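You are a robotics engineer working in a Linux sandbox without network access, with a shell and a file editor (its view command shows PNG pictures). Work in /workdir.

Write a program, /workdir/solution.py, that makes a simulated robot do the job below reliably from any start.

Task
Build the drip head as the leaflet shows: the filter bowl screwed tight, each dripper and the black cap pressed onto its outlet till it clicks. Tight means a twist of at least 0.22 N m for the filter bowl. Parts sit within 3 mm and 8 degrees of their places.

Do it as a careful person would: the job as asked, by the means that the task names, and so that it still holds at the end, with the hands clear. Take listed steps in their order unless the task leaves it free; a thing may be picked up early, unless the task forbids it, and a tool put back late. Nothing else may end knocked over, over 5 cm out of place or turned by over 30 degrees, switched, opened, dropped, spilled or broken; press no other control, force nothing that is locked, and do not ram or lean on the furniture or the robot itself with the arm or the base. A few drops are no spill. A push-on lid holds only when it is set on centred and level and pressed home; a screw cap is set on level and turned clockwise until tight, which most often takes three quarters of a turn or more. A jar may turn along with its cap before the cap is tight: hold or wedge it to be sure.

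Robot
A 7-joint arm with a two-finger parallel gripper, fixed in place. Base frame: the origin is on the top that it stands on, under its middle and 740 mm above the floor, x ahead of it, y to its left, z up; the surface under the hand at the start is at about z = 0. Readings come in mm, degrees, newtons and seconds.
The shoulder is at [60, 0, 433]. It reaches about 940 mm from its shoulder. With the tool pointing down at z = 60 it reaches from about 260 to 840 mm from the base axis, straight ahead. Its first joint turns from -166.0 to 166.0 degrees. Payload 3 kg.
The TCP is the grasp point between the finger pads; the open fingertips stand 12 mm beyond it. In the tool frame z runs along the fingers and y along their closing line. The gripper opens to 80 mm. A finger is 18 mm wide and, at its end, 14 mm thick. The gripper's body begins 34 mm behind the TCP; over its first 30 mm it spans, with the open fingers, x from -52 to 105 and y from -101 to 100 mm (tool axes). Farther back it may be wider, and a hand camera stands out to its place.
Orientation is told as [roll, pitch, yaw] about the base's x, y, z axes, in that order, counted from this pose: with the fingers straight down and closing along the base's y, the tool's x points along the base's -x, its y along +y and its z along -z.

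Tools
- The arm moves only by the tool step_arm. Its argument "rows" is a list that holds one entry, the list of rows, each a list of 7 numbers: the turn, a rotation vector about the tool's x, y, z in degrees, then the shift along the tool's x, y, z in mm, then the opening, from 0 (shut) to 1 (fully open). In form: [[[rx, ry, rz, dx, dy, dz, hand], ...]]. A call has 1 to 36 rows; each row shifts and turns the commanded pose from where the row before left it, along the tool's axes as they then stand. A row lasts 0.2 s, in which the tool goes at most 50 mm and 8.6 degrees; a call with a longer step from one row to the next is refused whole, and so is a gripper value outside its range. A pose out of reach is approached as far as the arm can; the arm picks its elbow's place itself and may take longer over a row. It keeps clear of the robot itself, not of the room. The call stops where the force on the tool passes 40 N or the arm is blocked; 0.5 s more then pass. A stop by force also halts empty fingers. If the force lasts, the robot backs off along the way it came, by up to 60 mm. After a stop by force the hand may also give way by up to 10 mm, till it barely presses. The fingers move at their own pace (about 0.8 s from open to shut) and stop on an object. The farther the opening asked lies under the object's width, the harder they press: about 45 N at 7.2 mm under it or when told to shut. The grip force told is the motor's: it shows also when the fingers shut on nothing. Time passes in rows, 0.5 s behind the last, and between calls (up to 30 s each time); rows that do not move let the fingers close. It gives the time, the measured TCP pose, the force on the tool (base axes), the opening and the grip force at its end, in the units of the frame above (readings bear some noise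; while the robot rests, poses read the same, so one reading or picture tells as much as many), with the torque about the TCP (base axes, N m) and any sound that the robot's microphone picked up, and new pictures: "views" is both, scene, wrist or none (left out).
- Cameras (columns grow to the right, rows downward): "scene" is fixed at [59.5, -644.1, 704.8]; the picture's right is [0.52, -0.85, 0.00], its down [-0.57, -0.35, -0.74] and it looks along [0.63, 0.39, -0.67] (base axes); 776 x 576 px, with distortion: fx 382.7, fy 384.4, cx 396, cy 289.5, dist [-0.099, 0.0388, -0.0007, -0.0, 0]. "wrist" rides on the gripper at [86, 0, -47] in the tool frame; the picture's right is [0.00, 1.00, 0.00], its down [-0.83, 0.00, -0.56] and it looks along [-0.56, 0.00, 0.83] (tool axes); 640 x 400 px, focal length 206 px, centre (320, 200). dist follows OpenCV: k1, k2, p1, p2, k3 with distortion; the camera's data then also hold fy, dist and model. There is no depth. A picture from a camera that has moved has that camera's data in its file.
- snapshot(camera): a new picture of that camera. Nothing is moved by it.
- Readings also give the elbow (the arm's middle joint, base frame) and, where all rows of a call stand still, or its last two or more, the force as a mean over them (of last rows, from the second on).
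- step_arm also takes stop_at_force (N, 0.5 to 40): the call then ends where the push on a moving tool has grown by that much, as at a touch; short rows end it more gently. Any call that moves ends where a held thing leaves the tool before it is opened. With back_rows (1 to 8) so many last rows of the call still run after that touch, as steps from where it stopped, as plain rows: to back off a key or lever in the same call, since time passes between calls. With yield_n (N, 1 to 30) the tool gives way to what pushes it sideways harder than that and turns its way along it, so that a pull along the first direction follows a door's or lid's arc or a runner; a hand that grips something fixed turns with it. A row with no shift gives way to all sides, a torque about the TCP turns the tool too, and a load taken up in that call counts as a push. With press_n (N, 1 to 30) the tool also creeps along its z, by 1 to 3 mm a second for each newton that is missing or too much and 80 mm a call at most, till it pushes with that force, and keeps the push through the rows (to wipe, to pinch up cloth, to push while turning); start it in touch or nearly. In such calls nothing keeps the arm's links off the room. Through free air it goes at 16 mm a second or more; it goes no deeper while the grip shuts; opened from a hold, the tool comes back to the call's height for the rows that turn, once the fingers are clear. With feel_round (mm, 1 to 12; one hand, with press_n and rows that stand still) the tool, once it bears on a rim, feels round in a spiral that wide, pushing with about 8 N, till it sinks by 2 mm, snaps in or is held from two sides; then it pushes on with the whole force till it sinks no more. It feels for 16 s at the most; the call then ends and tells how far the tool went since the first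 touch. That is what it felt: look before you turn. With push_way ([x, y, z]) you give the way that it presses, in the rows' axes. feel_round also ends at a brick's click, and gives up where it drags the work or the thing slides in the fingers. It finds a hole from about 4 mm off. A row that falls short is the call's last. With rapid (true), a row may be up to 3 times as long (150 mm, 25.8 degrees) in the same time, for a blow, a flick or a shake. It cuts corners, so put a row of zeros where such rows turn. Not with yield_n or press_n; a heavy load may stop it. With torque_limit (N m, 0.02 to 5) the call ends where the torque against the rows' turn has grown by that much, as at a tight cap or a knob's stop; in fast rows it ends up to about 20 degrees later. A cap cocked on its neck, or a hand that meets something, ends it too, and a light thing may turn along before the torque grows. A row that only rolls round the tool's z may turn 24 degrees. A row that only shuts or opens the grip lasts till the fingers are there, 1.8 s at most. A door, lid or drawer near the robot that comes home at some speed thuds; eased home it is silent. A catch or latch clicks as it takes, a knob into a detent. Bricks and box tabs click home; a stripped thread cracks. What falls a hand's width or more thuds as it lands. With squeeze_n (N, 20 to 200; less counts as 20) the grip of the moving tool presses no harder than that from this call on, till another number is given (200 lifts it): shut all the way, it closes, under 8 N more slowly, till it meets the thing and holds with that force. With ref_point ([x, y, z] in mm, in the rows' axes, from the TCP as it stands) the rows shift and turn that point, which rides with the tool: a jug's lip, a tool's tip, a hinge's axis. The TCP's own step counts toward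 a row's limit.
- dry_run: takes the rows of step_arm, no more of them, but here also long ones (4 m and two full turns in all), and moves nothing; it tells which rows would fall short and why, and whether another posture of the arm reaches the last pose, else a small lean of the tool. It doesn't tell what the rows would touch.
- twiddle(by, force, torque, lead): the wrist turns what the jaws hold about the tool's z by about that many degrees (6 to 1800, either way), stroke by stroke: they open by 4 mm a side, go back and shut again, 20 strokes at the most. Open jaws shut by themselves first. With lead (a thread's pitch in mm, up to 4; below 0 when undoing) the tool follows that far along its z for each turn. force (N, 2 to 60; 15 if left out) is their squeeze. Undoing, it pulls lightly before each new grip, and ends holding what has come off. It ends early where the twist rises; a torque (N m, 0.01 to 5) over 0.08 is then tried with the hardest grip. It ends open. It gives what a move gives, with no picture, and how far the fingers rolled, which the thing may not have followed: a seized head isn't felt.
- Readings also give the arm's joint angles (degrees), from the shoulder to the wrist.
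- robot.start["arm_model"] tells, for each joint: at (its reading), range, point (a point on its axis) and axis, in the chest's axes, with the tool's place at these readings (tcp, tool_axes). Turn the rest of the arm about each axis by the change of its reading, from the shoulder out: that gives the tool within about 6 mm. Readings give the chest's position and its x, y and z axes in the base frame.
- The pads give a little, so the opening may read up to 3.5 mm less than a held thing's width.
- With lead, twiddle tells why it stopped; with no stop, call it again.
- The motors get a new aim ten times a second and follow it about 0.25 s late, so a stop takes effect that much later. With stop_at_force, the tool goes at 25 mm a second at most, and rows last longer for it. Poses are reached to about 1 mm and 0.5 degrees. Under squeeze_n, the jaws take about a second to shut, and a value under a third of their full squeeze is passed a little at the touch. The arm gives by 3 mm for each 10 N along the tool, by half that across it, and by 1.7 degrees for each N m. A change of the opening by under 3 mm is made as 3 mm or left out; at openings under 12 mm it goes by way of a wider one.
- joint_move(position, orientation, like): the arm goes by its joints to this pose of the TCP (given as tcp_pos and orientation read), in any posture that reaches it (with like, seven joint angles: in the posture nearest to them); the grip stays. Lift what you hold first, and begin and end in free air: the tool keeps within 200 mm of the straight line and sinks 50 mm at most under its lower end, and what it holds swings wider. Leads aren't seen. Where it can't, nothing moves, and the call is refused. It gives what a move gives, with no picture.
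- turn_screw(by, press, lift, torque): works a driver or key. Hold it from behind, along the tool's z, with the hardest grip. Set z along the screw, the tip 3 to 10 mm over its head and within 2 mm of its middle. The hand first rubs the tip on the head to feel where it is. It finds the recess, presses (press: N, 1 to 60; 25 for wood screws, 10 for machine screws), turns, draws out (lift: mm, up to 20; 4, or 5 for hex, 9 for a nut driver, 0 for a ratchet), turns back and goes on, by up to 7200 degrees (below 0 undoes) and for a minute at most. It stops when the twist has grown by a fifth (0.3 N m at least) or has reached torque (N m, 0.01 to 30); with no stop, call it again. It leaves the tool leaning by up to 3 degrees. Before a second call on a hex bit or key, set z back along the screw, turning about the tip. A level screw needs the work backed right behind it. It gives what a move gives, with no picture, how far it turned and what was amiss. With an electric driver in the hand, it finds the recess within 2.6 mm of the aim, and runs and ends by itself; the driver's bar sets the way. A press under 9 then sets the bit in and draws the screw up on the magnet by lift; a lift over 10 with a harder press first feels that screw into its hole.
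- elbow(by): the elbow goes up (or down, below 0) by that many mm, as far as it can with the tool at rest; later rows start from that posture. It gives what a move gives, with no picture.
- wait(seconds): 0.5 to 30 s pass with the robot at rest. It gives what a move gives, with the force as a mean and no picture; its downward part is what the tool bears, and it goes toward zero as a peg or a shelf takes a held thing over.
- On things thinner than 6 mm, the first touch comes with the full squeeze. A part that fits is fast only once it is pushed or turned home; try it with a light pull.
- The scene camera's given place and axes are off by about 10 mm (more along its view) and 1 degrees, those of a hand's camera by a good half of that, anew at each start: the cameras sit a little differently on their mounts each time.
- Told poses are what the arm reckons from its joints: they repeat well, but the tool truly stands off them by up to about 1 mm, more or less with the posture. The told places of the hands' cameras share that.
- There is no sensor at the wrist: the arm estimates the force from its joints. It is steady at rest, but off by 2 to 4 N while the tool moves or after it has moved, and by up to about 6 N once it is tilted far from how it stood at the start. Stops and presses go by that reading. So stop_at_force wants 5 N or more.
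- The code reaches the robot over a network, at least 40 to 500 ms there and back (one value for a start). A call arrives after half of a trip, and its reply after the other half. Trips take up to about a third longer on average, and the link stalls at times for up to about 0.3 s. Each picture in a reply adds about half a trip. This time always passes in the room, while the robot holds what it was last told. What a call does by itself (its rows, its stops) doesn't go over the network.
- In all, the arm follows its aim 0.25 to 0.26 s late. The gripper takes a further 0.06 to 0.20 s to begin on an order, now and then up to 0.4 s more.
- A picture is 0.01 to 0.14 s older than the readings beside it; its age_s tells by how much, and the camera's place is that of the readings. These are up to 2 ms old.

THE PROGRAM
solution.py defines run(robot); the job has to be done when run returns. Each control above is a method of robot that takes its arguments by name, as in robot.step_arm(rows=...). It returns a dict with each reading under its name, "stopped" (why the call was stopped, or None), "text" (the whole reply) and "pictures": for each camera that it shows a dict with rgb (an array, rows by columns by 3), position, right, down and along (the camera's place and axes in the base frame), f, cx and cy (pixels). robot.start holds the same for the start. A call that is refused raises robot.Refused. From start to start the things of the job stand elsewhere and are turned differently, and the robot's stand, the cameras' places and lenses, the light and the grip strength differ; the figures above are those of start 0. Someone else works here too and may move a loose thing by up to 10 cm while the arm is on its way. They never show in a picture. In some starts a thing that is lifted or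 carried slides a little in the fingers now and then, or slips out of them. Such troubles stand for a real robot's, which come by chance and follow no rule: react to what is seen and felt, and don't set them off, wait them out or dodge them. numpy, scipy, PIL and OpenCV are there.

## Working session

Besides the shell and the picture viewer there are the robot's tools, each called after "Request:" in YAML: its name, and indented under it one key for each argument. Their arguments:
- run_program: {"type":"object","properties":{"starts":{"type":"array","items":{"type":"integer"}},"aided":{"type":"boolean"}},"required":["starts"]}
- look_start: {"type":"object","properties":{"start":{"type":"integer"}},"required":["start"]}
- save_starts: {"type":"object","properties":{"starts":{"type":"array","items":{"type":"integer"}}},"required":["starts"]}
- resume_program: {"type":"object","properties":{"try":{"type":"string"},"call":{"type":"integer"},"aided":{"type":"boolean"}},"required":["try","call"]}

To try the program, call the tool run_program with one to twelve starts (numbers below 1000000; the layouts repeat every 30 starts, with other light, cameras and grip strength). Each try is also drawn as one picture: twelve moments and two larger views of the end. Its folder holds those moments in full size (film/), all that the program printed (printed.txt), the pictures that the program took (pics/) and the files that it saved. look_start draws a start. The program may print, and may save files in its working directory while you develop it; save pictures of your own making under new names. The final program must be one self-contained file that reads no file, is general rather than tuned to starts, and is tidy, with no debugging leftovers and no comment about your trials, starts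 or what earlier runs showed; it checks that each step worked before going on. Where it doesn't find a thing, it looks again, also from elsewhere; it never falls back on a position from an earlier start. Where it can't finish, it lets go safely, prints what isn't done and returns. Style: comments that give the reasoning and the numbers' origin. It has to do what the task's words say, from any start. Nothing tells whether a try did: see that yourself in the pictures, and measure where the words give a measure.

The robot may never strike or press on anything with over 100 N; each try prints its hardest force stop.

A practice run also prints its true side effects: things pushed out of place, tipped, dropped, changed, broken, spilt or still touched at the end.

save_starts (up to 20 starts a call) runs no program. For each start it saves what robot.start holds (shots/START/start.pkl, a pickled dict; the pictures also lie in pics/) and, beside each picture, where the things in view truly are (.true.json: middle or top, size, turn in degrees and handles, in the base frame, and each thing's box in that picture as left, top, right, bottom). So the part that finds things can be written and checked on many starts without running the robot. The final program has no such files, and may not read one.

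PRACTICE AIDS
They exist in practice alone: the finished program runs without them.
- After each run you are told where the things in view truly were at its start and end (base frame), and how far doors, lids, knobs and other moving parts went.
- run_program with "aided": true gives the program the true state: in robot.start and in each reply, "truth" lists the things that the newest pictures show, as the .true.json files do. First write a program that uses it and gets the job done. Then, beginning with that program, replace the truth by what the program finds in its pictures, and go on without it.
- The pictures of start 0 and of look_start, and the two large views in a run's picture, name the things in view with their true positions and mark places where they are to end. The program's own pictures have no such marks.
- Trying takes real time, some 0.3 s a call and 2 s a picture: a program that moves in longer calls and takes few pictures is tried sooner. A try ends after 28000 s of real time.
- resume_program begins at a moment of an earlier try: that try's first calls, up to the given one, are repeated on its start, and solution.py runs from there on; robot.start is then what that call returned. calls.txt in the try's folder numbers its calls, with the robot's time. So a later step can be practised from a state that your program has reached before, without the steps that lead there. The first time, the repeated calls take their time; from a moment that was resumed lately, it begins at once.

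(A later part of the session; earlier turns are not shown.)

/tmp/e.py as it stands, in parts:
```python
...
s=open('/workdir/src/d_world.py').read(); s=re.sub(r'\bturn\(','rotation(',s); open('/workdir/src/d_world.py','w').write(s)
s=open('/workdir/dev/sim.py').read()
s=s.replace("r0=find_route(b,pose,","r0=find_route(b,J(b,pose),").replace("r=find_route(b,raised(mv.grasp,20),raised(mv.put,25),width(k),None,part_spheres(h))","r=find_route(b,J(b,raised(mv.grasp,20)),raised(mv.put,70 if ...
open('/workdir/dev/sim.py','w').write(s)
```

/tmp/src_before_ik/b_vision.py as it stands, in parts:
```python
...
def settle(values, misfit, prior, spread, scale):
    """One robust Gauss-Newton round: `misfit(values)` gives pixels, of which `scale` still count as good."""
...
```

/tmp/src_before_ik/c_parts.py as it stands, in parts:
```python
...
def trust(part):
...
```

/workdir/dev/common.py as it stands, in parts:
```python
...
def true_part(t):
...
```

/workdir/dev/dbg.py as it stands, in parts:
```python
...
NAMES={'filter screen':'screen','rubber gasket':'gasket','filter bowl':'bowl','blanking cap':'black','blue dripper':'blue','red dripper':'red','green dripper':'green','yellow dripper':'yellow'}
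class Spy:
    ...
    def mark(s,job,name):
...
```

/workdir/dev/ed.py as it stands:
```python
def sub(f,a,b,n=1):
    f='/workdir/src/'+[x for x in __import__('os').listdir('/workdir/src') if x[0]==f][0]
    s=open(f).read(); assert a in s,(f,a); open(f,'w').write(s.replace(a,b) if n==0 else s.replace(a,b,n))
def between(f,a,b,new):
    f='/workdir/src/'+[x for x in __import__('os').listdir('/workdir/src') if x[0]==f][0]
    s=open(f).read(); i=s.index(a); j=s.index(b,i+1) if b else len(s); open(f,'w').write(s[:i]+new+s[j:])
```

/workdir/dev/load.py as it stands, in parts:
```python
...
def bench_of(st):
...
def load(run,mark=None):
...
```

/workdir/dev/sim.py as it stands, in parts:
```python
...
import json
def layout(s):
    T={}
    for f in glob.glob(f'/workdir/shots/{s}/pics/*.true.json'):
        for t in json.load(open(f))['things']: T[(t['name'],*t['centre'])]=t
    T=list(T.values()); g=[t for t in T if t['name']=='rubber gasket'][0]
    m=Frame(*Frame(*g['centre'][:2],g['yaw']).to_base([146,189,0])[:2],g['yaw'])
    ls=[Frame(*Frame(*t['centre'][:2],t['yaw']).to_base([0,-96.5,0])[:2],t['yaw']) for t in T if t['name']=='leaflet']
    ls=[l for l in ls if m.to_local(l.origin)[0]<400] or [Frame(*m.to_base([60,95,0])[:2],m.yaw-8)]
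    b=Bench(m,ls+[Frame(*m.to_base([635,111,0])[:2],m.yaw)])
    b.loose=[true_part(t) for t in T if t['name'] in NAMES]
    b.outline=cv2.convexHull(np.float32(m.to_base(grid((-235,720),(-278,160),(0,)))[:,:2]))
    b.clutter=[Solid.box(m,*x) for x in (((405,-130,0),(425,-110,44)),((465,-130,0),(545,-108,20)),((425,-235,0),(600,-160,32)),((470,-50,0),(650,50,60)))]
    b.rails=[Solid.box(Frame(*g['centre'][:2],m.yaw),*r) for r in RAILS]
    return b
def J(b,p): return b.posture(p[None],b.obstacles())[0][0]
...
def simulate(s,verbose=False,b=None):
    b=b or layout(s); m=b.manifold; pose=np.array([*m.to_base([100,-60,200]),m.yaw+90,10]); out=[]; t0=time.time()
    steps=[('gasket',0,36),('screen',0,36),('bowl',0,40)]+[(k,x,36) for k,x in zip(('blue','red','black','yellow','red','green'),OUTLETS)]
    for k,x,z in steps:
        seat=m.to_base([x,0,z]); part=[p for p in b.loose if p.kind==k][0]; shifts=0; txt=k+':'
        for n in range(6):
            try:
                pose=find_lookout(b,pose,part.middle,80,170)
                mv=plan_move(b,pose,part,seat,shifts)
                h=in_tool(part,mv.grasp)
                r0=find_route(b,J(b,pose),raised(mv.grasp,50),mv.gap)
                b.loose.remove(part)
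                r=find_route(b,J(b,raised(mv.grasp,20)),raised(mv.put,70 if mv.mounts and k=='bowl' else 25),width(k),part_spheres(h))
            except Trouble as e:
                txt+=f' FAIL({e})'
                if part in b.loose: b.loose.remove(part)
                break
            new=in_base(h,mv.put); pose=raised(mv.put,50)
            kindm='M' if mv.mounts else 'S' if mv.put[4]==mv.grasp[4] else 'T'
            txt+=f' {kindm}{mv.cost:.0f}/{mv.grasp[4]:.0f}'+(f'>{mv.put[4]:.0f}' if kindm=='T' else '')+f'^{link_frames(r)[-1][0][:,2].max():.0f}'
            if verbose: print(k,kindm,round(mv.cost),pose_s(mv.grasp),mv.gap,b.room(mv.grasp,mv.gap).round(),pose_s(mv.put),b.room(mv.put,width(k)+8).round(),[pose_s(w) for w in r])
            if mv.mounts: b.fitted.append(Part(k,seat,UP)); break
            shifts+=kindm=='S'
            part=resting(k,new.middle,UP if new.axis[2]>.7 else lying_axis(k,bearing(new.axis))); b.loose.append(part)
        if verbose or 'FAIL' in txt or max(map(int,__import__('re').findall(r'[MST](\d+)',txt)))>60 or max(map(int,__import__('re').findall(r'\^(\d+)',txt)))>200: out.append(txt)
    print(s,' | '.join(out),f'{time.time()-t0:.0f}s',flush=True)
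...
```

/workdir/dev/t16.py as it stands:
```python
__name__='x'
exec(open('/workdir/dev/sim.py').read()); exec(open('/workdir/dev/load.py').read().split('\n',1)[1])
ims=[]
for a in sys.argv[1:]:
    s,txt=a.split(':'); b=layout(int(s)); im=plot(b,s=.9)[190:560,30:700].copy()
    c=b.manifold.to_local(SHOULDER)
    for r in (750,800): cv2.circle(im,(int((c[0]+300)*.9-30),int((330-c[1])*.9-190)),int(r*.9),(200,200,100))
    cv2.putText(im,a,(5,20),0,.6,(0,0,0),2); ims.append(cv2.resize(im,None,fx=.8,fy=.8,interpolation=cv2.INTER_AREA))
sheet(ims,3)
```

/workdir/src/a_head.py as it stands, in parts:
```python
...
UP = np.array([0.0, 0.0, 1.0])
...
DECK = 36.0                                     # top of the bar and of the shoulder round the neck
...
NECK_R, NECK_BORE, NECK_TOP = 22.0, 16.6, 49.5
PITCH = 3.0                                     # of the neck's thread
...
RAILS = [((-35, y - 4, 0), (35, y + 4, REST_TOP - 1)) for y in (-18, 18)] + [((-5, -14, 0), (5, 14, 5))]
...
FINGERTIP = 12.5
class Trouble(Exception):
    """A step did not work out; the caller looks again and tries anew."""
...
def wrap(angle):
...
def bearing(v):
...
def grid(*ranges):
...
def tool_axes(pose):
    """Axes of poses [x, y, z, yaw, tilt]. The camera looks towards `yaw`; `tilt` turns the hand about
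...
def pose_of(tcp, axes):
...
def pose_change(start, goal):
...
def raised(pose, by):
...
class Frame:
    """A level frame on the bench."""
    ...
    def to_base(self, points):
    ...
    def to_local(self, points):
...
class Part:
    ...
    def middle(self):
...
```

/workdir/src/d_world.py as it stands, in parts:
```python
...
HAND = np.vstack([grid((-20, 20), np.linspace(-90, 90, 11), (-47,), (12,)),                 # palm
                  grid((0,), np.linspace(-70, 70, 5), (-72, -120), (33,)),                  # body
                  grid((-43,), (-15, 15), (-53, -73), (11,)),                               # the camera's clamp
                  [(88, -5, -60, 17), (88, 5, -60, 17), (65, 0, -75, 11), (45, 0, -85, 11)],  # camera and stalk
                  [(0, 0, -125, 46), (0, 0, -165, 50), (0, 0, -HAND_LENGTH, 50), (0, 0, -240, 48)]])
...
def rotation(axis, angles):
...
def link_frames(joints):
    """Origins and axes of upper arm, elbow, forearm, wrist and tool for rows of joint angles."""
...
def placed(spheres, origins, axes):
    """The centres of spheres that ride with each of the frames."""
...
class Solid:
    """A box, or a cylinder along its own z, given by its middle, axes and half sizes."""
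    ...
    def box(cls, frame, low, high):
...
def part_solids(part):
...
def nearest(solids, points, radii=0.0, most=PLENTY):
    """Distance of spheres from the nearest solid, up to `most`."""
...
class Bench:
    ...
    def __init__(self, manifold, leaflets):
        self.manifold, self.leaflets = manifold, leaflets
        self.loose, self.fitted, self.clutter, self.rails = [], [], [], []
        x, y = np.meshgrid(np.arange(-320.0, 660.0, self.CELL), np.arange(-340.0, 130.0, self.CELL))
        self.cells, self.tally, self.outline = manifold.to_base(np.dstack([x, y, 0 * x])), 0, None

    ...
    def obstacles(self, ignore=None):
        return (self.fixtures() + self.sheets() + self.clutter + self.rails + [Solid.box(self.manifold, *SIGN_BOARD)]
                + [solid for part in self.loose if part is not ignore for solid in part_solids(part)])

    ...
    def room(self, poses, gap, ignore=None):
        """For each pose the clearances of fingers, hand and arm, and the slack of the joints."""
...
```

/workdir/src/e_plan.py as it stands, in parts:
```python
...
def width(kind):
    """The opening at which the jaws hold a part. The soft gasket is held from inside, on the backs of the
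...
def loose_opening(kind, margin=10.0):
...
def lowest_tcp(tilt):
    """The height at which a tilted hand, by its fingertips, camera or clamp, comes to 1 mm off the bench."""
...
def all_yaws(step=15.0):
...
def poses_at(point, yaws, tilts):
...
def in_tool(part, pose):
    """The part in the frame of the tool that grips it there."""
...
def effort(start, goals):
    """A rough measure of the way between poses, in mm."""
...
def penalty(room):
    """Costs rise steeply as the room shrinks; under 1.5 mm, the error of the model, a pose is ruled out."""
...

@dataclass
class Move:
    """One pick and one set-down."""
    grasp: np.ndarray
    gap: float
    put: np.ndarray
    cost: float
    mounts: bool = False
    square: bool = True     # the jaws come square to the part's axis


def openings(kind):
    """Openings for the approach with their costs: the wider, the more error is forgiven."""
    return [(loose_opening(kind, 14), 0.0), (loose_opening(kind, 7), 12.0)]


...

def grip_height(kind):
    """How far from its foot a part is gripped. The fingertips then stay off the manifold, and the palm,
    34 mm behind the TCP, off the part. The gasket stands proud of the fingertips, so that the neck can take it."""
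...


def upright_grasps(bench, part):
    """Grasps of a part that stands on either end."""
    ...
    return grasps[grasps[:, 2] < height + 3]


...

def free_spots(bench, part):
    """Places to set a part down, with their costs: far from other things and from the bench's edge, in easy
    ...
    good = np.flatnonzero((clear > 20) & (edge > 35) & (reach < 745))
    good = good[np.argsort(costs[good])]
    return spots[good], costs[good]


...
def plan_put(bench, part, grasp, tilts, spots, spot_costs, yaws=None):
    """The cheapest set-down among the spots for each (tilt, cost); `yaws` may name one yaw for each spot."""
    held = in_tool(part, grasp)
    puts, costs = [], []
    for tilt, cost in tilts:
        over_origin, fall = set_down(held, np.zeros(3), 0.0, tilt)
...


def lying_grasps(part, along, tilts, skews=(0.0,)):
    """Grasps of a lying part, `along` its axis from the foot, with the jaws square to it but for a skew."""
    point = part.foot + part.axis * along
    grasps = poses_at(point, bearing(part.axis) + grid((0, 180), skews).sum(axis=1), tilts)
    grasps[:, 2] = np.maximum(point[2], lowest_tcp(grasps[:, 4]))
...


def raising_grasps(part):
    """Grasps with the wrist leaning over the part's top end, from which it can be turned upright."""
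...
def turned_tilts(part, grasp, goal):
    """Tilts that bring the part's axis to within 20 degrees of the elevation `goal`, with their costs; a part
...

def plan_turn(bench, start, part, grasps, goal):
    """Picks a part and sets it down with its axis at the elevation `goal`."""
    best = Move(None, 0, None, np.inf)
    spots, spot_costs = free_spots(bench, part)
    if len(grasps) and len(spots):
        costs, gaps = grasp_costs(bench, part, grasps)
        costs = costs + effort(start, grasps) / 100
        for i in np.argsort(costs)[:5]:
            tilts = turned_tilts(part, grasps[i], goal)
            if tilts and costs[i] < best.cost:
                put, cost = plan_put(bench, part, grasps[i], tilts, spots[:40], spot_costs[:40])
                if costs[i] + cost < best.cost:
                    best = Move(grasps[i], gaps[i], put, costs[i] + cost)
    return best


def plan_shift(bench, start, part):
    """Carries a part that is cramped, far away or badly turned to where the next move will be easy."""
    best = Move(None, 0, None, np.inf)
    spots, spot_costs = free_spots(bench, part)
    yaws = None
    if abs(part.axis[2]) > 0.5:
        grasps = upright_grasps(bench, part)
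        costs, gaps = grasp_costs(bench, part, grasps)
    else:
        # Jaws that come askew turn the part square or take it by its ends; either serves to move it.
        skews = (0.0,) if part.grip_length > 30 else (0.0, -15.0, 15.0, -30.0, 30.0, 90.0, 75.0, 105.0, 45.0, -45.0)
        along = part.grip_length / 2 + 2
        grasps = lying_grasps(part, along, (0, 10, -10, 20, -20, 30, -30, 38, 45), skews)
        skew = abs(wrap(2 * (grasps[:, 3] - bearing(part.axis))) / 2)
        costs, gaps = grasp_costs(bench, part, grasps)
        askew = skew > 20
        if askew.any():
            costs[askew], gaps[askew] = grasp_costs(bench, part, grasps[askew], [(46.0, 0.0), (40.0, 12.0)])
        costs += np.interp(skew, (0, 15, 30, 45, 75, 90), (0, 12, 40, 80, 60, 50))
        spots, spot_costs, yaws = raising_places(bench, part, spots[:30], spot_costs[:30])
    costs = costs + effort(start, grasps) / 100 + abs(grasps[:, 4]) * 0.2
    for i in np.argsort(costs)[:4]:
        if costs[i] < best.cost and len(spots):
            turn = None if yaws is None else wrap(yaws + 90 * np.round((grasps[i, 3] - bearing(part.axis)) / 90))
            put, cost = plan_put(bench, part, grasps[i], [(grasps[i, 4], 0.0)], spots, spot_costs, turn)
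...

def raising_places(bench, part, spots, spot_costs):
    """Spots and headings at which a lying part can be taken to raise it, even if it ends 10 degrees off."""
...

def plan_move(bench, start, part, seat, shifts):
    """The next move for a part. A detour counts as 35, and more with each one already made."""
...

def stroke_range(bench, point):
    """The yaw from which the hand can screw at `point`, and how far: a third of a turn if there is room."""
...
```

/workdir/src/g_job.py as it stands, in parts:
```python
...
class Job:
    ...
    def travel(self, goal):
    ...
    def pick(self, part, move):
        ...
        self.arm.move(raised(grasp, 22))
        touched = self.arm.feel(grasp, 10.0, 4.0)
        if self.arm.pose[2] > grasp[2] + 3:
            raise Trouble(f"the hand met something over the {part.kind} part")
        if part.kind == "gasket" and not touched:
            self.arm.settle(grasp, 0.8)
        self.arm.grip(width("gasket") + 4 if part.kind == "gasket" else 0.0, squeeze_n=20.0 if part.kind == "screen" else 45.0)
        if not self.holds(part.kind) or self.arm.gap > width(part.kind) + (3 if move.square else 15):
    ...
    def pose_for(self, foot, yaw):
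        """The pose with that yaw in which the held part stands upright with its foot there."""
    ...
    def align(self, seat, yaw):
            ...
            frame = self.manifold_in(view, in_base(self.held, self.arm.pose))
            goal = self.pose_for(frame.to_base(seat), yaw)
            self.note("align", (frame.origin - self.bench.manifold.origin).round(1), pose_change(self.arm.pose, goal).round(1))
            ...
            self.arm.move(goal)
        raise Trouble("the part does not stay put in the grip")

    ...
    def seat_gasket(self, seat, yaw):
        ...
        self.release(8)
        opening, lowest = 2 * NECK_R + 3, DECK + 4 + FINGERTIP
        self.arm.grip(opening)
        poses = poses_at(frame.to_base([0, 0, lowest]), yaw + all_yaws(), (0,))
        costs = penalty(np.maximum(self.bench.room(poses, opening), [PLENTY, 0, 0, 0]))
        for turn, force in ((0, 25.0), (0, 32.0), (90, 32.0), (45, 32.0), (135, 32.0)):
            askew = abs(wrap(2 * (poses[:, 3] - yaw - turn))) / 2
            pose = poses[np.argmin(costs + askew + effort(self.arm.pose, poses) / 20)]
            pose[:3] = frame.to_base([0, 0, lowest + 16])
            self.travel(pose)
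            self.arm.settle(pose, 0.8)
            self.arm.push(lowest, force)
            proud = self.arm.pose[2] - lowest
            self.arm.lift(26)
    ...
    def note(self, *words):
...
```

```bash
cd /workdir; cat > src/f_arm.py <<'E'


# ------------------------------------------------------------------------------------------------ motion

STILL = [0.0] * 6
GIVE = 0.3      # mm that the arm gives for each newton along the tool


class Arm:
    """Moves the tool through poses [x, y, z, yaw, tilt]. `pose` is the one that is read; `aim` is the one that is
    commanded, from which rows count. Only short moves go by rows: in long ones the elbow would drift."""

    def __init__(self, robot):
        self.robot = robot
        self.opening, self.snaps = 80.0, 0
        self.read(robot.start)
        self.aim_at(self.pose[:3], self.axes)

    def read(self, reply):
        self.reply, self.gap = reply, reply["finger_gap"]
        self.axes = Rotation.from_euler("xyz", reply["orientation"], degrees=True).as_matrix() * [-1, 1, -1]
        self.pose, self.joints = pose_of(reply["tcp_pos"], self.axes), np.array(reply["joint angles"], float)
        self.snaps += "snap" in reply["text"].partition("heard:")[2]
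        if reply["stopped"]:
            self.aim_at(self.pose[:3], self.axes)

    def aim_at(self, tcp, axes):
        self.aim, self.aim_axes = pose_of(tcp, axes), axes

    def rows(self, goal, step):
        """Rows of at most `step` mm and 7 degrees."""
        change = pose_change(self.aim, goal)
        count = int(max(np.linalg.norm(change[:3]) / step, abs(change[3:]).sum() / 7)) + 1
        axes = [self.aim_axes, *tool_axes(np.linspace(self.aim, self.aim + change, count + 1)[1:])]
        return [[*Rotation.from_matrix(before.T @ after).as_rotvec(degrees=True), *(change[:3] / count @ before)]
                for before, after in zip(axes, axes[1:])]

    def run(self, rows, **options):
        """Tells whether something stopped the rows."""
        rows = [[float(value) for value in (*row, self.opening / 80)] for row in rows]
        for start in range(0, len(rows), 36):
            for row in rows[start:start + 36]:
                turn = Rotation.from_rotvec(row[:3], degrees=True).as_matrix()
                self.aim_at(self.aim[:3] + self.aim_axes @ row[3:6], self.aim_axes @ turn)
            self.read(self.robot.step_arm(rows=[rows[start:start + 36]], **options))
            if self.reply["stopped"]:
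                return True
        return False

    def move(self, goal):
        """A move through free air; anything that cuts it short is trouble. The arm lags by 0.25 s."""
        self.run(self.rows(goal, 40.0) + [STILL] * 2)
        self.check_arrival(goal[:3])

    def follow(self, route):
        for joints, tcp, axes in zip(route, *link_frames(route)[-1]):
            orientation = Rotation.from_matrix(axes * [-1, 1, -1]).as_euler("xyz", degrees=True)
            try:
                reply = self.robot.joint_move(position=tcp.tolist(), orientation=orientation.tolist(), like=joints.tolist())
                self.aim_at(tcp, axes)
                self.read(reply)
            except self.robot.Refused as refusal:
                self.robot.say("REFUSED", refusal, tcp.round(), orientation.round(), joints.round())
                self.move(pose_of(tcp, axes))
            self.check_arrival(tcp)

    def check_arrival(self, tcp):
        if self.reply["stopped"] or np.linalg.norm(self.pose[:3] - tcp) > 10:
            raise Trouble(f"a move ended early: {self.reply['stopped']}")

    def over(self, by):
        """The pose straight above or below the tool."""
        return raised(self.aim, self.pose[2] - self.aim[2] + by)

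    def lift(self, by):
        self.run(self.rows(self.over(by), 25.0) + [STILL])

    def feel(self, goal, force, step):
        """Moves slowly towards `goal`; tells whether something stopped it."""
        return self.run(self.rows(goal, step), stop_at_force=force)

    def push(self, height, force):
        """Pushes down till the TCP bears with `force` at or above `height`. The arm's give is the spring:
        unlike a force control, it does not lunge when the thing yields."""
        goal = raised(self.aim, height - force * GIVE - self.aim[2])
        self.run(self.rows(goal, 0.8) + [STILL] * 2, stop_at_force=force)

    def seek_hole(self):
        self.run([STILL] * 2, press_n=8.0, push_way=(-self.axes[2]).tolist(), feel_round=3.0)
        self.aim_at(self.pose[:3], self.axes)

    def screw(self, angle, step, torque):
        """Rolls clockwise along the bowl's thread, bearing on it with about 2 N; tells whether the twist ended it."""
        count = max(round(abs(angle) / step), 1)
        rows = [[0, 0, 0, 0, 0, 2 * GIVE]] + [[0, 0, angle / count, 0, 0, angle / count / 360 * PITCH]] * count
        return self.run(rows + [STILL], torque_limit=torque)

    def grip(self, opening, **options):
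        self.opening = float(np.clip(opening, 0, 80))
        self.run([STILL], **options)
E
cat > /tmp/p.py <<'E'
exec(open('/workdir/dev/ed.py').read())
import re
sub('g','''        if part.kind == "gasket" and not touched:
            self.arm.settle(grasp, 0.8)
''','')
sub('g','touched = self.arm.feel(grasp','self.arm.feel(grasp')
between('g','            goal = self.pose_for(frame.to_base(seat), yaw)','        raise Trouble("the part does not stay','''            change = pose_change(self.arm.pose, self.pose_for(frame.to_base(seat), self.arm.pose[3]))
            self.note("align", (frame.origin - self.bench.manifold.origin).round(1), change.round(1))
            self.arm.move(self.arm.aim + change)
            if np.linalg.norm(change) < 2:
                self.robot.mark(self, "hover_%s_%d" % (self.held.kind, seat[0]))
                return frame
''')
sub('g','            self.arm.settle(pose, 0.8)\n','')
sub('g','opening, lowest = 2 * NECK_R + 3, DECK + 4 + FINGERTIP\n        self.arm.grip(opening)\n','opening, lowest = 2 * NECK_R + 4, DECK + 4 + FINGERTIP\n')
sub('g','''            self.travel(pose)
            self.arm.push(lowest, force)
            proud = self.arm.pose[2] - lowest
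''','''            self.arm.grip(opening)
            self.travel(pose)
            self.arm.push(lowest, force)
            proud = self.arm.pose[2] - lowest
            self.arm.grip(opening + 5)      # or the pads catch on the neck on their way up
''')
f='/workdir/src/g_job.py'; s=open(f).read(); s=re.sub(r'feel\(raised\(self\.arm\.pose, ','feel(self.arm.over(',s); open(f,'w').write(s)
E
python3 /tmp/p.py; grep -n "settle\|raised(self.arm" src/g_job.py; python3 dev/t16.py 1:bowl 21:bowl 23:bowl 9:yellow 11:green 19:blue 20:blue 13:black 18:yellow 26:green
```

```text
37:        self.arm.move(raised(self.arm.pose, max(self.SAFE_HEIGHT - self.arm.pose[2], 0)))
284:        start, turned, snug = raised(self.arm.pose, -6), 0.0, False
```

View /workdir/dev/a.png

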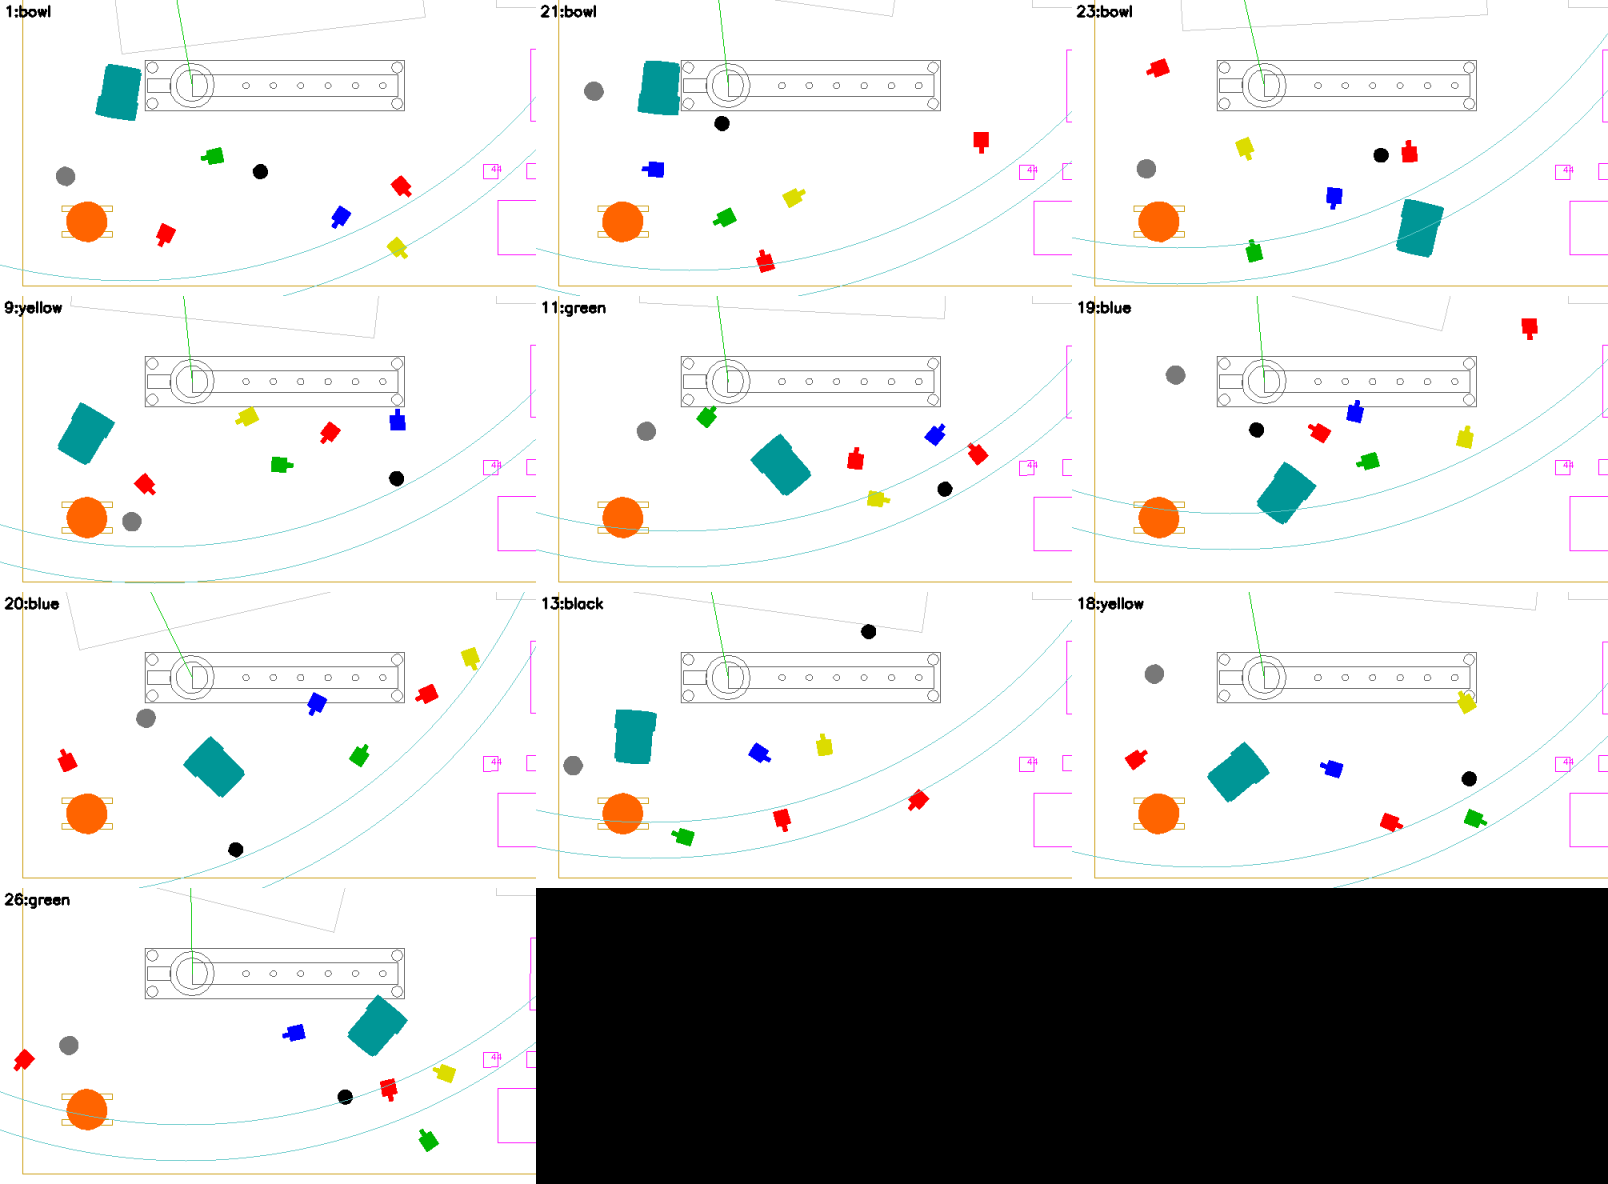

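```bash
cd /workdir; python3 - <<'E'
s=open('dev/sim.py').read()
i=s.index('def layout'); j=s.index('def J(')
s=s[:i]+'''exec(open('/workdir/dev/load.py').read().split('\\n',1)[1])
def layout(s,seen=False):
    T={}
    for f in glob.glob(f'/workdir/shots/{s}/pics/*.true.json'):
        for t in json.load(open(f))['things']: T[(t['name'],*t['centre'])]=t
    for f in sorted(glob.glob(f'/workdir/runs/*_start{s}/first.pkl'))[::-1]+sorted(glob.glob(f'/workdir/runs/*_start{s}/log.pkl'))[::-1]:
        M=pickle.load(open(f,'rb')).get('marks',{})
        if 'step0' in M: break
    b,_=bench_of(M['step0'][1]); b.seen=b.loose
    b.loose=[true_part(t) for t in T.values() if t['name'] in NAMES]
    g=[p for p in b.loose if p.kind=='gasket'][0]
    b.rails=[Solid.box(Frame(*g.middle[:2],b.manifold.yaw),*r) for r in RAILS]
    return b
'''+s[j:]
open('dev/sim.py','w').write(s)
E
cat > dev/t22.py <<'E'
__name__='x'
exec(open('/workdir/dev/sim.py').read())
for s in range(30):
    try: b=layout(s)
    except Exception as e: print(s,'none'); continue
    o=[]
    for p in b.loose:
        c=[q for q in b.seen if q.kind==p.kind]; d=min([np.linalg.norm(q.middle-p.middle) for q in c]+[999])
        q=min(c,key=lambda q:np.linalg.norm(q.middle-p.middle)) if c else None
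        if d>4 or q.axis@p.axis<.9: o.append(f"{p.kind}@{b.manifold.to_local(p.middle)[:2].round()} d{d:.0f}"+(f" a{np.degrees(np.arccos(np.clip(q.axis@p.axis,-1,1))):.0f} t{trust(q):.2f}" if d<30 else ''))
    cl=[f"{b.manifold.to_local(c.middle)[:2].round()}{(2*c.half).round()}" for c in b.clutter if b.manifold.to_local(c.middle)[0]<390]
    print(s,*o,'| clutter',*cl)
E
python3 dev/t22.py
```

```text
0 gasket@[-145. -190.] d13 a0 t0.43 green@[-215. -227.] d999 | clutter [-217. -226.][16. 28. 34.]
1 gasket@[-145. -190.] d13 a0 t0.48 | clutter
2 gasket@[-146. -191.] d19 a0 t0.17 red@[ 221. -149.] d2 a90 t0.81 | clutter
3 gasket@[-144. -190.] d24 a0 t0.17 bowl@[-158.  -12.] d28 a9 t0.26 blue@[ -66. -115.] d1 a90 t0.77 red@[ 83. -61.] d1 a90 t0.88 yellow@[ -56. -245.] d629 red@[-75. -34.] d6 a89 t0.74 green@[-212. -221.] d999 | clutter [-222. -216.][16. 12. 28.] [-152.   12.][12. 12. 40.]
4 screen@[ 129. -221.] d280 gasket@[-145. -190.] d13 a0 t0.49 bowl@[ -49. -179.] d11 a4 t0.19 yellow@[-13. -62.] d6 a90 t0.59 | clutter
5 gasket@[-150. -188.] d25 a0 t0.08 | clutter
6 gasket@[-145. -189.] d13 a0 t0.49 | clutter
7 gasket@[-146. -190.] d13 a0 t0.38 red@[-152.  -41.] d308 | clutter [-157.  -41.][28. 20. 40.]
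8 gasket@[-145. -190.] d22 a0 t0.17 | clutter
9 gasket@[-145. -190.] d13 a0 t0.38 bowl@[-148.  -75.] d1 a137 t0.51 | clutter
10 gasket@[-147. -189.] d999 | clutter
11 gasket@[-144. -191.] d13 a0 t0.37 green@[-28. -53.] d1 a90 t0.87 | clutter
12 none
13 screen@[-214. -124.] d117 gasket@[-145. -191.] d23 a0 t0.08 bowl@[-129.  -84.] d16 a1 t0.15 | clutter
14 gasket@[-142. -190.] d13 a0 t0.50 red@[ -30. -239.] d3 a179 t0.41 yellow@[ 16. -59.] d520 green@[-204.  -92.] d15 a146 t0.10 | clutter
15 gasket@[-146. -190.] d12 a0 t0.45 bowl@[-182.  -92.] d9 a2 t0.42 yellow@[ 100. -142.] d999 | clutter [ 100. -143.][16. 12. 34.]
16 gasket@[-146. -190.] d12 a0 t0.37 bowl@[-130. -103.] d16 a15 t0.14 yellow@[-144.  -24.] d999 | clutter [-149.  -24.][20. 20. 34.]
17 gasket@[-144. -191.] d22 a0 t0.09 yellow@[-86. -37.] d620 | clutter [-89. -35.][12. 12. 22.]
18 gasket@[-151. -191.] d13 a0 t0.40 red@[ 169. -217.] d1 a90 t0.63 | clutter
19 gasket@[-145. -190.] d22 a0 t0.08 | clutter
20 gasket@[-139. -187.] d12 a0 t0.53 | clutter
21 screen@[-184.   -8.] d722 gasket@[-144. -190.] d24 a0 t0.08 | clutter
22 gasket@[-145. -189.] d13 a0 t0.45 red@[-198.  -29.] d1 a179 t0.33 | clutter
23 gasket@[-145. -191.] d13 a0 t0.48 | clutter
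24 gasket@[-145. -191.] d13 a0 t0.44 | clutter
25 gasket@[-143. -192.] d12 a0 t0.40 bowl@[-152.  -68.] d17 a4 t0.33 yellow@[ -71. -165.] d999 | clutter [ -74. -166.][16. 16. 28.]
26 gasket@[-145. -192.] d999 | clutter
27 gasket@[-146. -188.] d13 a0 t0.44 black@[-144.  -65.] d623 | clutter
28 screen@[-194.  -72.] d618 gasket@[-145. -190.] d24 a0 t0.08 | clutter
29 gasket@[-145. -190.] d21 a0 t0.09 bowl@[ 153. -216.] d4 a2 t0.45 yellow@[-55. -87.] d593 | clutter [-58. -86.][16. 16. 28.]
```

```bash
cd /workdir; export OMP_NUM_THREADS=1; (python3 dev/sim.py 0 1 2 3 4 5 6 7 8 9 10 11 13 14 15 > /tmp/s1 2>&1 &  python3 dev/sim.py $(seq 16 29) > /tmp/s2 2>&1; wait); cat /tmp/s1 /tmp/s2
```

```text
0 black: M82/30^97 5s
1 bowl: FAIL(no way to take the bowl part) 5s
2 gasket: FAIL(no way to take the gasket part) 5s
3 red: S80/-10^40 T25/-34>50^63 M7/0^97 4s
4  4s
5  6s
6 red: S109/0^84 T39/-34>50^44 M7/0^122 | green: S63/-20^121 T100/-34>50^44 M10/0^97 7s
7  4s
8  4s
9 yellow: S131/30^61 T15/50>-34^43 M8/0^97 5s
10  6s
11 red: T44/45>-34^344 M6/0^97 | green: S145/-30^41 T22/-34>50^43 M11/0^97 6s
13 red: S76/30^41 T25/-34>50^43 M10/0^97 6s
14 yellow: S122/-30^41 T18/50>-34^63 M8/0^97 6s
15  5s
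16  5s
17 yellow: S67/-10^40 T17/50>-34^43 M9/0^97 5s
18  4s
19 blue: FAIL(no way to take the blue part) | red: S66/30^86 T15/-34>50^43 M10/0^97 6s
20  5s
21 bowl: FAIL(no way to take the bowl part) 3s
22  4s
23 bowl: FAIL(no way to take the bowl part) 4s
24 green: S96/-30^41 T13/50>-34^43 M9/0^97 5s
25 blue: S63/0^119 T15/-34>50^43 M18/-20^157 | red: S86/-10^40 T21/50>-34^43 M8/0^97 7s
26 green: FAIL(no way to take the green part) 4s
27  6s
28 yellow: S77/20^41 T17/50>-34^43 M5/0^97 5s
29 green: S65/-10^60 T16/50>-34^43 M10/0^97 6s
```

```bash
cd /workdir; for f in runs/*/log.txt; do n=$(grep -c "left the tool" $f); [ $n != 0 ] && { echo $f $n; grep -B4 "left the tool" $f | grep "^#" | sed 's/T \[.*gap/gap/; s/q \[.*\]//; s/F \[[^]]*\]//; s/,//g' | cut -c1-120 | tail -6; }; done; for f in runs/03[35]*/log.txt; do echo -n "$f:$(grep -c PLAN $f):$(grep -c 'has moved' $f) " | sed 's/runs.//; s/.log.txt//'; done
```

```text
runs/010_start6/log.txt 1
#34 step_arm 1  t69.6 [823.5 -39.4 23.9] [0.5 10.2 162.1]  gap 69.9 0.1  
#35 step_arm 1  t70.4 [823.7 -39.5 24.1] [0.2 10.0 161.7]  gap 69.9 0.0  
#36 step_arm 1  t71.1 [823.4 -39.3 24.0] [0.2 9.9 162.3]  gap 69.9 0.0  
#37 step_arm 1  t72.7 [822.5 -44.3 23.7] [0.6 10.0 162.4]  gap 54.3 5.6 
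#38 step_arm 1  t73.5 [821.0 -39.5 32.9] [-1.5 9.9 162.2]  gap 52.4 0.0  stopped in row 1: the held thing left the tool;
runs/030_start8/log.txt 1
#63 step_arm 2  t121.2 [725.3 -69.7 41.6] [0.0 0.0 155.8]  gap 6.0 16.9  stops so far: 2 the hardest at 40 N
#64 step_arm 6  t123.2 [686.4 -34.5 33.9] [0.0 -0.1 153.9]  gap 6.0 16.7  | stops so far: 2 the hardest at 40 N
#65 snap 17
#66 step_arm 3  t125.0 [685.7 -34.6 22.1] [0.0 0.0 153.9]  gap 6.0 17.2  | stops so far: 2 the hardest at 40 N
#67 step_arm 7 {'stop_at_force': 7.0} t126.9 [687.3 -34.7 19.0] [0.0 -0.1 153.8]  gap 0.0 0.0  stops so far: 2 the harde
runs/032_start3/log.txt 1
#816 step_arm 3  t1278.8 [563.6 -19.0 115.0] [0.1 1.0 54.2]  gap 49.6 24.4  stops so far: 6 the hardest at 55 N | stoppe
#817 step_arm 1  t1280.0 [563.6 -19.0 115.0] [0.1 1.0 54.2]  gap 49.6 24.8  | stops so far: 6 the hardest at 55 N
#818 step_arm 11  t1281.3 [563.5 -19.3 116.4] [0.1 1.0 54.1]  gap 49.3 23.9  stops so far: 7 the hardest at 55 N | stopp
#819 step_arm 3  t1282.5 [564.0 -18.9 156.6] [0.3 1.0 54.2]  gap 23.4 0.1  stops so far: 7 the hardest at 55 N | stopped
runs/032_start4/log.txt 2
#45 step_arm 2  t91.7 [714.4 -96.4 24.3] [-0.1 0.1 -54.8]  gap 14.0 0.0  
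#46 step_arm 2  t92.9 [714.5 -95.5 24.1] [-0.1 0.1 -54.8]  gap 14.0 0.1  
#47 step_arm 1 {'squeeze_n': 20.0} t94.6 [714.4 -95.5 24.0] [-0.1 0.1 -54.8]  gap 6.2 36.9 
#48 step_arm 2  t95.8 [714.0 -95.6 44.6] [0.3 0.0 -54.8]  gap 6.2 37.0  
#49 step_arm 16  t99.1 [532.5 60.6 95.1] [-0.1 -0.1 -54.4]  gap 0.0 2.6  stopped in row 13: the held thing left the tool
runs/032_start7/log.txt 2
#41 step_arm 2  t76.2 [738.8 -226.6 24.2] [-0.2 0.0 -6.6]  gap 13.7 0.0  
#42 step_arm 2  t77.1 [739.6 -226.8 24.4] [-0.2 0.0 -6.6]  gap 13.7 0.2  
#43 step_arm 1 {'squeeze_n': 20.0} t78.5 [739.6 -226.9 24.3] [-0.2 0.0 -6.1]  gap 6.2 31.4 
#44 step_arm 2  t79.5 [739.6 -226.7 44.1] [0.3 0.0 -6.1]  gap 6.2 31.1  
#45 step_arm 15  t81.4 [678.2 -166.5 95.7] [-0.3 -0.3 -5.6]  gap 0.0 2.0  stopped in row 6: the held thing left the tool
runs/033_start8/log.txt 4
#315 step_arm 15  t659.2 [620.3 -41.9 38.1] [0.2 22.0 -48.8]  gap 0.0 22.1  | stops so far: 3 the hardest at 41 N | stop
#342 step_arm 3  t705.4 [625.7 -49.2 37.5] [-0.1 0.0 -49.7]  gap 34.0 0.0  | stops so far: 4 the hardest at 41 N
#343 step_arm 6 {'stop_at_force': 10.0} t707.5 [626.6 -49.9 16.6] [0.3 0.0 -50.1]  gap 34.0 0.0  stops so far: 4 the har
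#344 step_arm 1 {'squeeze_n': 45.0} t708.8 [626.7 -49.9 16.8] [0.3 0.0 -50.1]  gap 19.1 27.9  | stops so far: 4 the hard
#345 step_arm 2  t710.0 [626.4 -50.0 36.0] [0.3 0.0 -50.1]  gap 19.1 28.0  stops so far: 4 the hardest at 41 N
#346 step_arm 22  t711.9 [626.5 -49.3 153.3] [-0.4 0.0 -50.1]  gap 0.0 21.7  stops so far: 4 the hardest at 41 N | stopp
runs/035_start11/log.txt 2
#43 joint_move  {'position': [603.6645901968161 418.92961836740915 94.64098460992187] 'orientation': [0.0887240356877825
#44 joint_move  {'position': [544.4036712894955 412.6355733745425 94.64106421382431] 'orientation': [0.1921869663977932 
#45 joint_move  {'position': [485.1428159436915 406.3415823369073 94.6409711007687] 'orientation': [0.18154597311176388 
#46 joint_move  {'position': [425.88194531619945 400.04758197522824 94.64090456136228] 'orientation': [0.0 -0.3000000000
#47 joint_move  {'position': [425.88194531619934 400.0475819752282 74.64090456136222] 'orientation': [0.0 -0.30000000000
runs/035_start26/log.txt 2
#122 step_arm 6 {'stop_at_force': 10.0} t173.7 [713.4 129.1 53.5] [0.0 0.2 120.2]  gap 64.4 0.0  
#123 step_arm 1 {'squeeze_n': 45.0} t175.3 [713.4 129.1 53.5] [0.0 0.2 120.2]  gap 50.9 29.2 
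#124 step_arm 2  t176.3 [713.6 128.9 73.5] [0.0 0.2 120.2]  gap 50.9 29.0  
#125 joint_move  {'position': [713.8384902562326 128.8255902995671 129.59698026993334] 'orientation': [0.212148376390181
#126 joint_move  {'position': [713.8384813840055 128.82558782757263 185.1807781086024] 'orientation': [1.272221872585406
runs/035_start9/log.txt 2
#235 step_arm 1 {'squeeze_n': 45.0} t416.8 [642.4 -133.0 17.2] [-0.1 -33.6 39.1]  gap 19.0 35.6 
#236 step_arm 2  t417.9 [641.7 -132.9 37.3] [-0.1 -33.6 39.1]  gap 19.2 35.5  
#237 joint_move  {'position': [641.6923985508997 -132.56870200275546 38.018309571851006] 'orientation': [-1.908332808878
#238 joint_move  {'position': [641.6923985508997 -132.56870200275534 38.018309571851006] 'orientation': [-6.361109362927
#239 joint_move  {'position': [641.6923985432315 -132.56870200137698 38.018309595888496] 'orientation': [-0.000370998569
033_start2:11:0 033_start3:20:1 033_start8:17:0 035_start0:20:1 035_start1:1:0 035_start11:1:0 035_start13:5:0 035_start18:1:0 035_start19:5:0 035_start20:4:0 035_start21:2:0 035_start23:2:0 035_start26:4:0 035_start6:10:0 035_start9:17:0 
```

```bash
cd /workdir; cat > /tmp/p.py <<'E'
exec(open('/workdir/dev/ed.py').read())
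between('e','def openings(kind)','def grip_height','''def best_grasps(bench, start, part, grasps, costs, spans, count):
    """The cheapest few of the grasps, each as (cost, grasp, opening). `spans` tell how wide the part is between
    the open jaws; the more they open beyond that, the more error is forgiven."""
    costs = costs + effort(start, grasps) / 100 + 80 * sum(effort(missed, grasps) < 45 for missed in bench.missed)
    palm = placed(HAND, grasps[:, :3], tool_axes(grasps))
    able = nearest(part_solids(part), palm, HAND[:, 3]).min(axis=1) > 3
    found, spans = [], np.broadcast_to(spans, len(grasps))
    for span, (margin, extra) in itertools.product(np.unique(spans[able]), ((14, 0), (7, 12))):
        gap = 0.0 if part.kind == "gasket" else span + margin
        these = np.flatnonzero(able & (spans == span))
        if gap <= 80:
            totals = costs[these] + extra + penalty(bench.room(grasps[these], gap, part))
            found += [(total, grasps[i], gap) for total, i in zip(totals, these) if np.isfinite(total)]
    return sorted(found, key=lambda entry: entry[0])[:count]


''')
between('e','def upright_grasps','def free_spots','''def upright_grasps(part):
    """Grasps of a part that stands on either end."""
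    height = part.middle[2] - part.grip_length / 2 + grip_height(part.kind)
    tilts = (0,) if part.kind == "gasket" else (0, 10, -10, 20, -20, 30, -30, 40)
    grasps = poses_at([*part.middle[:2], height], all_yaws(), tilts)
    grasps[:, 2] = np.maximum(height, lowest_tcp(grasps[:, 4]))
    return grasps[grasps[:, 2] < height + 3]


def plan_mount(bench, start, part, seat):
    """Takes an upright part to its seat, with the one tilt that suits both places best."""
    grasps, best = upright_grasps(part), Move()
    if part.kind == "bowl":         # it is screwed on about the fingers' axis
        grasps = grasps[grasps[:, 4] == 0]
    elif part.kind == "gasket":     # it is let go at the top of the neck
        seat = seat + UP * (NECK_TOP + 3 - DECK)
    puts = poses_at(seat + UP * grip_height(part.kind), bench.manifold.yaw + all_yaws(), np.unique(grasps[:, 4]))
    put_costs = penalty(bench.room(puts, loose_opening(part.kind), part) + [3, 0, 0, 0])
    put_costs -= np.min(put_costs, initial=1e3)
    for cost, grasp, gap in best_grasps(bench, start, part, grasps, abs(grasps[:, 4]) * 0.4, width(part.kind), None):
        totals = np.where(puts[:, 4] == grasp[4], cost + put_costs + effort(grasp, puts) / 50, np.inf)
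        best = min(best, Move(totals.min(), grasp, gap, puts[totals.argmin()], "mount"))
    return best


''')
between('e','@dataclass\nclass Move','def best_grasps','''@dataclass
class Move:
    """One pick and one set-down, to "mount", "turn" or "shift" a part."""
    cost: float = np.inf
    grasp: np.ndarray = None
    gap: float = 0.0
    put: np.ndarray = None
    purpose: str = ""

    def __lt__(self, other):
        return self.cost < other.cost


''')
between('e','def plan_turn','def raising_places','''def plan_turn(bench, start, part, grasps, goal):
    """Picks a part and sets it down with its axis at the elevation `goal`."""
    (spots, spot_costs), best = free_spots(bench, part), Move()
    for cost, grasp, gap in best_grasps(bench, start, part, grasps, 0, width(part.kind), 6):
        if cost < best.cost:
            put, more = plan_put(bench, part, grasp, turned_tilts(part, grasp, goal), spots, spot_costs)
            best = min(best, Move(cost + more, grasp, gap, put, "turn"))
    return best


def loose_grasps(part):
    """Grasps that need only serve to move a part, with their costs and spans. They may be shallow, off its
    middle, or askew: the jaws then turn it square as they shut, or take a short part by its ends."""
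    if abs(part.axis[2]) > 0.5:
        groups = [(upright_grasps(part), 0.0, width(part.kind))]
    else:
        tilts, groups = (0, 10, -10, 20, -20, 30, -30, 38, -38, 45), []
        short, middle = part.grip_length < 30, part.grip_length / 2 + 2
        for along, skew in itertools.product((middle, part.grip_length * 0.2, part.grip_length * 0.8), range(-45, 120, 15)):
            off = abs(wrap(2 * skew)) / 2
            if off <= (15 if along != middle else 90 if short else 30):
                across = 2 * max(radius for radius, low, high in part.shape if low - 9 < along < high + 9)
                span = across / np.cos(np.radians(min(off, 30))) + 18 * np.tan(np.radians(min(off, 30)))
                cost = np.interp(off, (0, 15, 30, 45, 60, 90), (0, 8, 25, 70, 70, 45)) + 15 * (along != middle)
                groups.append((lying_grasps(part, along, tilts, skew), cost, round(span)))
    rises = (0,) if part.kind == "gasket" else (0, 3, 6)
    rows = [(*raised(grasp, rise), cost + 4 * rise + 0.2 * abs(grasp[4]), span)
            for grasps, cost, span in groups for grasp in grasps for rise in rises]
    return np.array(rows)[:, :5], *np.array(rows)[:, 5:].T


def plan_shift(bench, start, part):
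    """Carries a part that is cramped, far away or badly turned to where the next move will be easy."""
    (spots, spot_costs), headings, best = free_spots(bench, part), None, Move()
    for cost, grasp, gap in best_grasps(bench, start, part, *loose_grasps(part), 5):
        if headings is None and abs(part.axis[2]) < 0.5:
            spots, spot_costs, headings = raising_places(bench, part, spots, spot_costs)
        if cost < best.cost:
            gripped = squared(part, grasp)
            yaws = None if headings is None else wrap(headings + grasp[3] - bearing(gripped.axis))
            put, more = plan_put(bench, gripped, grasp, [(grasp[4], 0.0)], spots, spot_costs, yaws)
            best = min(best, Move(cost + more, grasp, gap, put, "shift"))
    return best


''')
sub('e','''def lying_grasps(part, along, tilts, skews=(0.0,)):''','''def squared(part, grasp):
    """The part once the jaws have shut on it."""
    if abs(part.axis[2]) > 0.5:
        return part
    turn = rotation("z", wrap(4 * (grasp[3] - bearing(part.axis))) / 4)[0]
    return Part(part.kind, grasp[:3] + turn @ (part.foot - grasp[:3]), turn @ part.axis)


def lying_grasps(part, along, tilts, skew=0.0):''')
sub('e','bearing(part.axis) + grid((0, 180), skews).sum(axis=1)','bearing(part.axis) + skew + np.array([0, 180])')
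sub('e','''    good = good[np.argsort(costs[good])]
''','''    good = good[np.argsort(costs[good])[:40]]
''')
sub('e','''    puts, costs = [], []
    for tilt''','''    puts, costs = [np.zeros((0, 5))], [np.zeros(0)]
    for tilt''')
between('e','def plan_move','def stroke_range','''def plan_move(bench, start, part, seat, shifts=0):
    """The next move for a part. A detour counts as 35, and more with each one already made."""
    if part.upright:
        move = plan_mount(bench, start, part, seat)
    elif part.axis[2] < -0.5:
        move = plan_turn(bench, start, part, upright_grasps(part), 0.0)
    else:
        move = plan_turn(bench, start, part, raising_grasps(part), 90.0)
    detour = 35.0 * (1 + 2 * shifts)
    if move.cost > detour + 15:
        shift = plan_shift(bench, start, part)
        shift.cost += detour
        move = min(move, shift)
    return move


''')
sub('d','''                + [solid for part in self.loose if part is not ignore for solid in part_solids(part)])''','''                + [solid for part in self.loose if ignore is None or np.linalg.norm(part.middle - ignore.middle) > 12
                   for solid in part_solids(part)])''')
sub('d','''        self.loose, self.fitted, self.clutter, self.rails = [], [], [], []
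''','''        self.loose, self.fitted, self.clutter, self.rails = [], [], [], []
        self.missed = []        # grasps that have failed
''')
s=open('/workdir/dev/sim.py').read().replace('mv.mounts',"(mv.purpose=='mount')").replace("""                h=in_tool(part,mv.grasp)""","""                if not np.isfinite(mv.cost): raise Trouble('no way')
                h=in_tool(squared(part,mv.grasp),mv.grasp)"""); open('/workdir/dev/sim.py','w').write(s)
E
python3 /tmp/p.py; cat > dev/simall.sh <<'E'
export OMP_NUM_THREADS=1; (python3 dev/sim.py 0 1 2 3 4 5 6 7 8 9 10 11 13 14 15 > /tmp/s1 2>&1 &  python3 dev/sim.py $(seq 16 29) > /tmp/s2 2>&1; wait); cat /tmp/s1 /tmp/s2 | grep -v '^[0-9]*  [0-9]*s$'
E
bash dev/simall.sh
```

```text
0 black: M82/30^97 | green: S68/10^60 T13/50>-34^43 M10/0^97 6s
1 bowl: S77/0^53 T17/-40>50^81 M5/0^184 | green: S75/45^41 T13/50>-34^63 M8/0^97 7s
2 gasket: FAIL(no way) 6s
3 red: S66/30^41 T11/-34>50^43 M6/0^97 | red: S84/-10^40 T12/50>-34^43 M8/0^97 5s
4 red: S63/0^39 T13/50>-34^43 M6/0^97 | yellow: S72/-30^61 T11/50>-34^43 M5/0^97 5s
5 yellow: S74/10^120 T14/50>-34^43 M8/0^97 7s
6 bowl: S62/0^97 T17/45>-48^80 M5/0^184 | red: S119/20^127 T15/-34>50^44 M7/0^122 | green: S83/-20^121 T15/-34>50^44 M10/0^97 8s
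9 yellow: S139/38^41 T14/50>-34^43 M8/0^97 6s
10 red: S76/10^120 T15/-34>50^63 M8/0^122 8s
11 blue: S69/-10^60 T13/50>-34^43 M16/20^97 | red: T44/45>-34^344 M6/0^97 | green: S122/-30^64 T13/50>-34^43 M10/0^97 8s
13 red: S96/30^41 T16/-34>50^43 M10/0^97 8s
14 yellow: S131/-30^47 T16/50>-34^43 M8/0^97 | red: S77/38^41 T15/50>-34^43 M7/0^97 7s
16 bowl: S72/0^52 T32/45>-48^79 M5/0^184 | blue: S93/10^60 T33/-34>44^44 M18/20^97 | red: S69/0^38 T28/50>-34^63 M13/10^97 6s
17 yellow: S81/0^39 T14/50>-34^43 M9/0^97 5s
18 yellow: S63/0^38 T16/50>-34^43 M4/0^97 5s
19 blue: S92/10^120 T14/-34>50^43 M17/-10^157 | red: S66/10^120 T14/50>-34^43 M7/0^122 | red: S86/30^86 T14/-34>50^43 M10/0^97 7s
20 blue: S77/0^39 T14/50>-34^63 M15/-20^97 | yellow: S77/30^61 T12/-34>50^43 M5/0^97 6s
21 bowl: S96/-10^183 T8/45>-48^79 M6/0^184 | black: M65/-30^97 5s
23 bowl: S78/10^73 T17/-40>50^81 M5/0^184 5s
24 green: S126/-30^41 T13/50>-34^43 M9/0^97 6s
25 blue: S95/0^122 T15/-34>50^43 M18/-20^157 | red: S69/38^61 T15/-34>50^43 M7/0^122 | yellow: S64/0^59 T13/50>-34^43 M9/0^97 | red: S114/-10^40 T21/50>-34^43 M8/0^97 | green: S61/20^41 T23/-34>50^43 M6/0^97 8s
26 blue: S73/-20^41 T17/-34>50^43 M16/20^97 | green: FAIL(no way) 5s
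27 bowl: S65/0^52 T29/40>-46^82 M5/0^184 | blue: S86/20^171 T29/40>-34^65 M17/20^97 | red: S62/20^41 T23/50>-34^43 M7/0^97 8s
28 yellow: S97/20^41 T18/50>-34^43 M5/0^97 6s
29 blue: S63/-10^40 T24/50>-34^123 M20/-20^97 | red: S71/30^41 T22/-34>50^43 M7/0^97 | green: S95/-10^60 T16/50>-34^43 M10/0^97 6s
```

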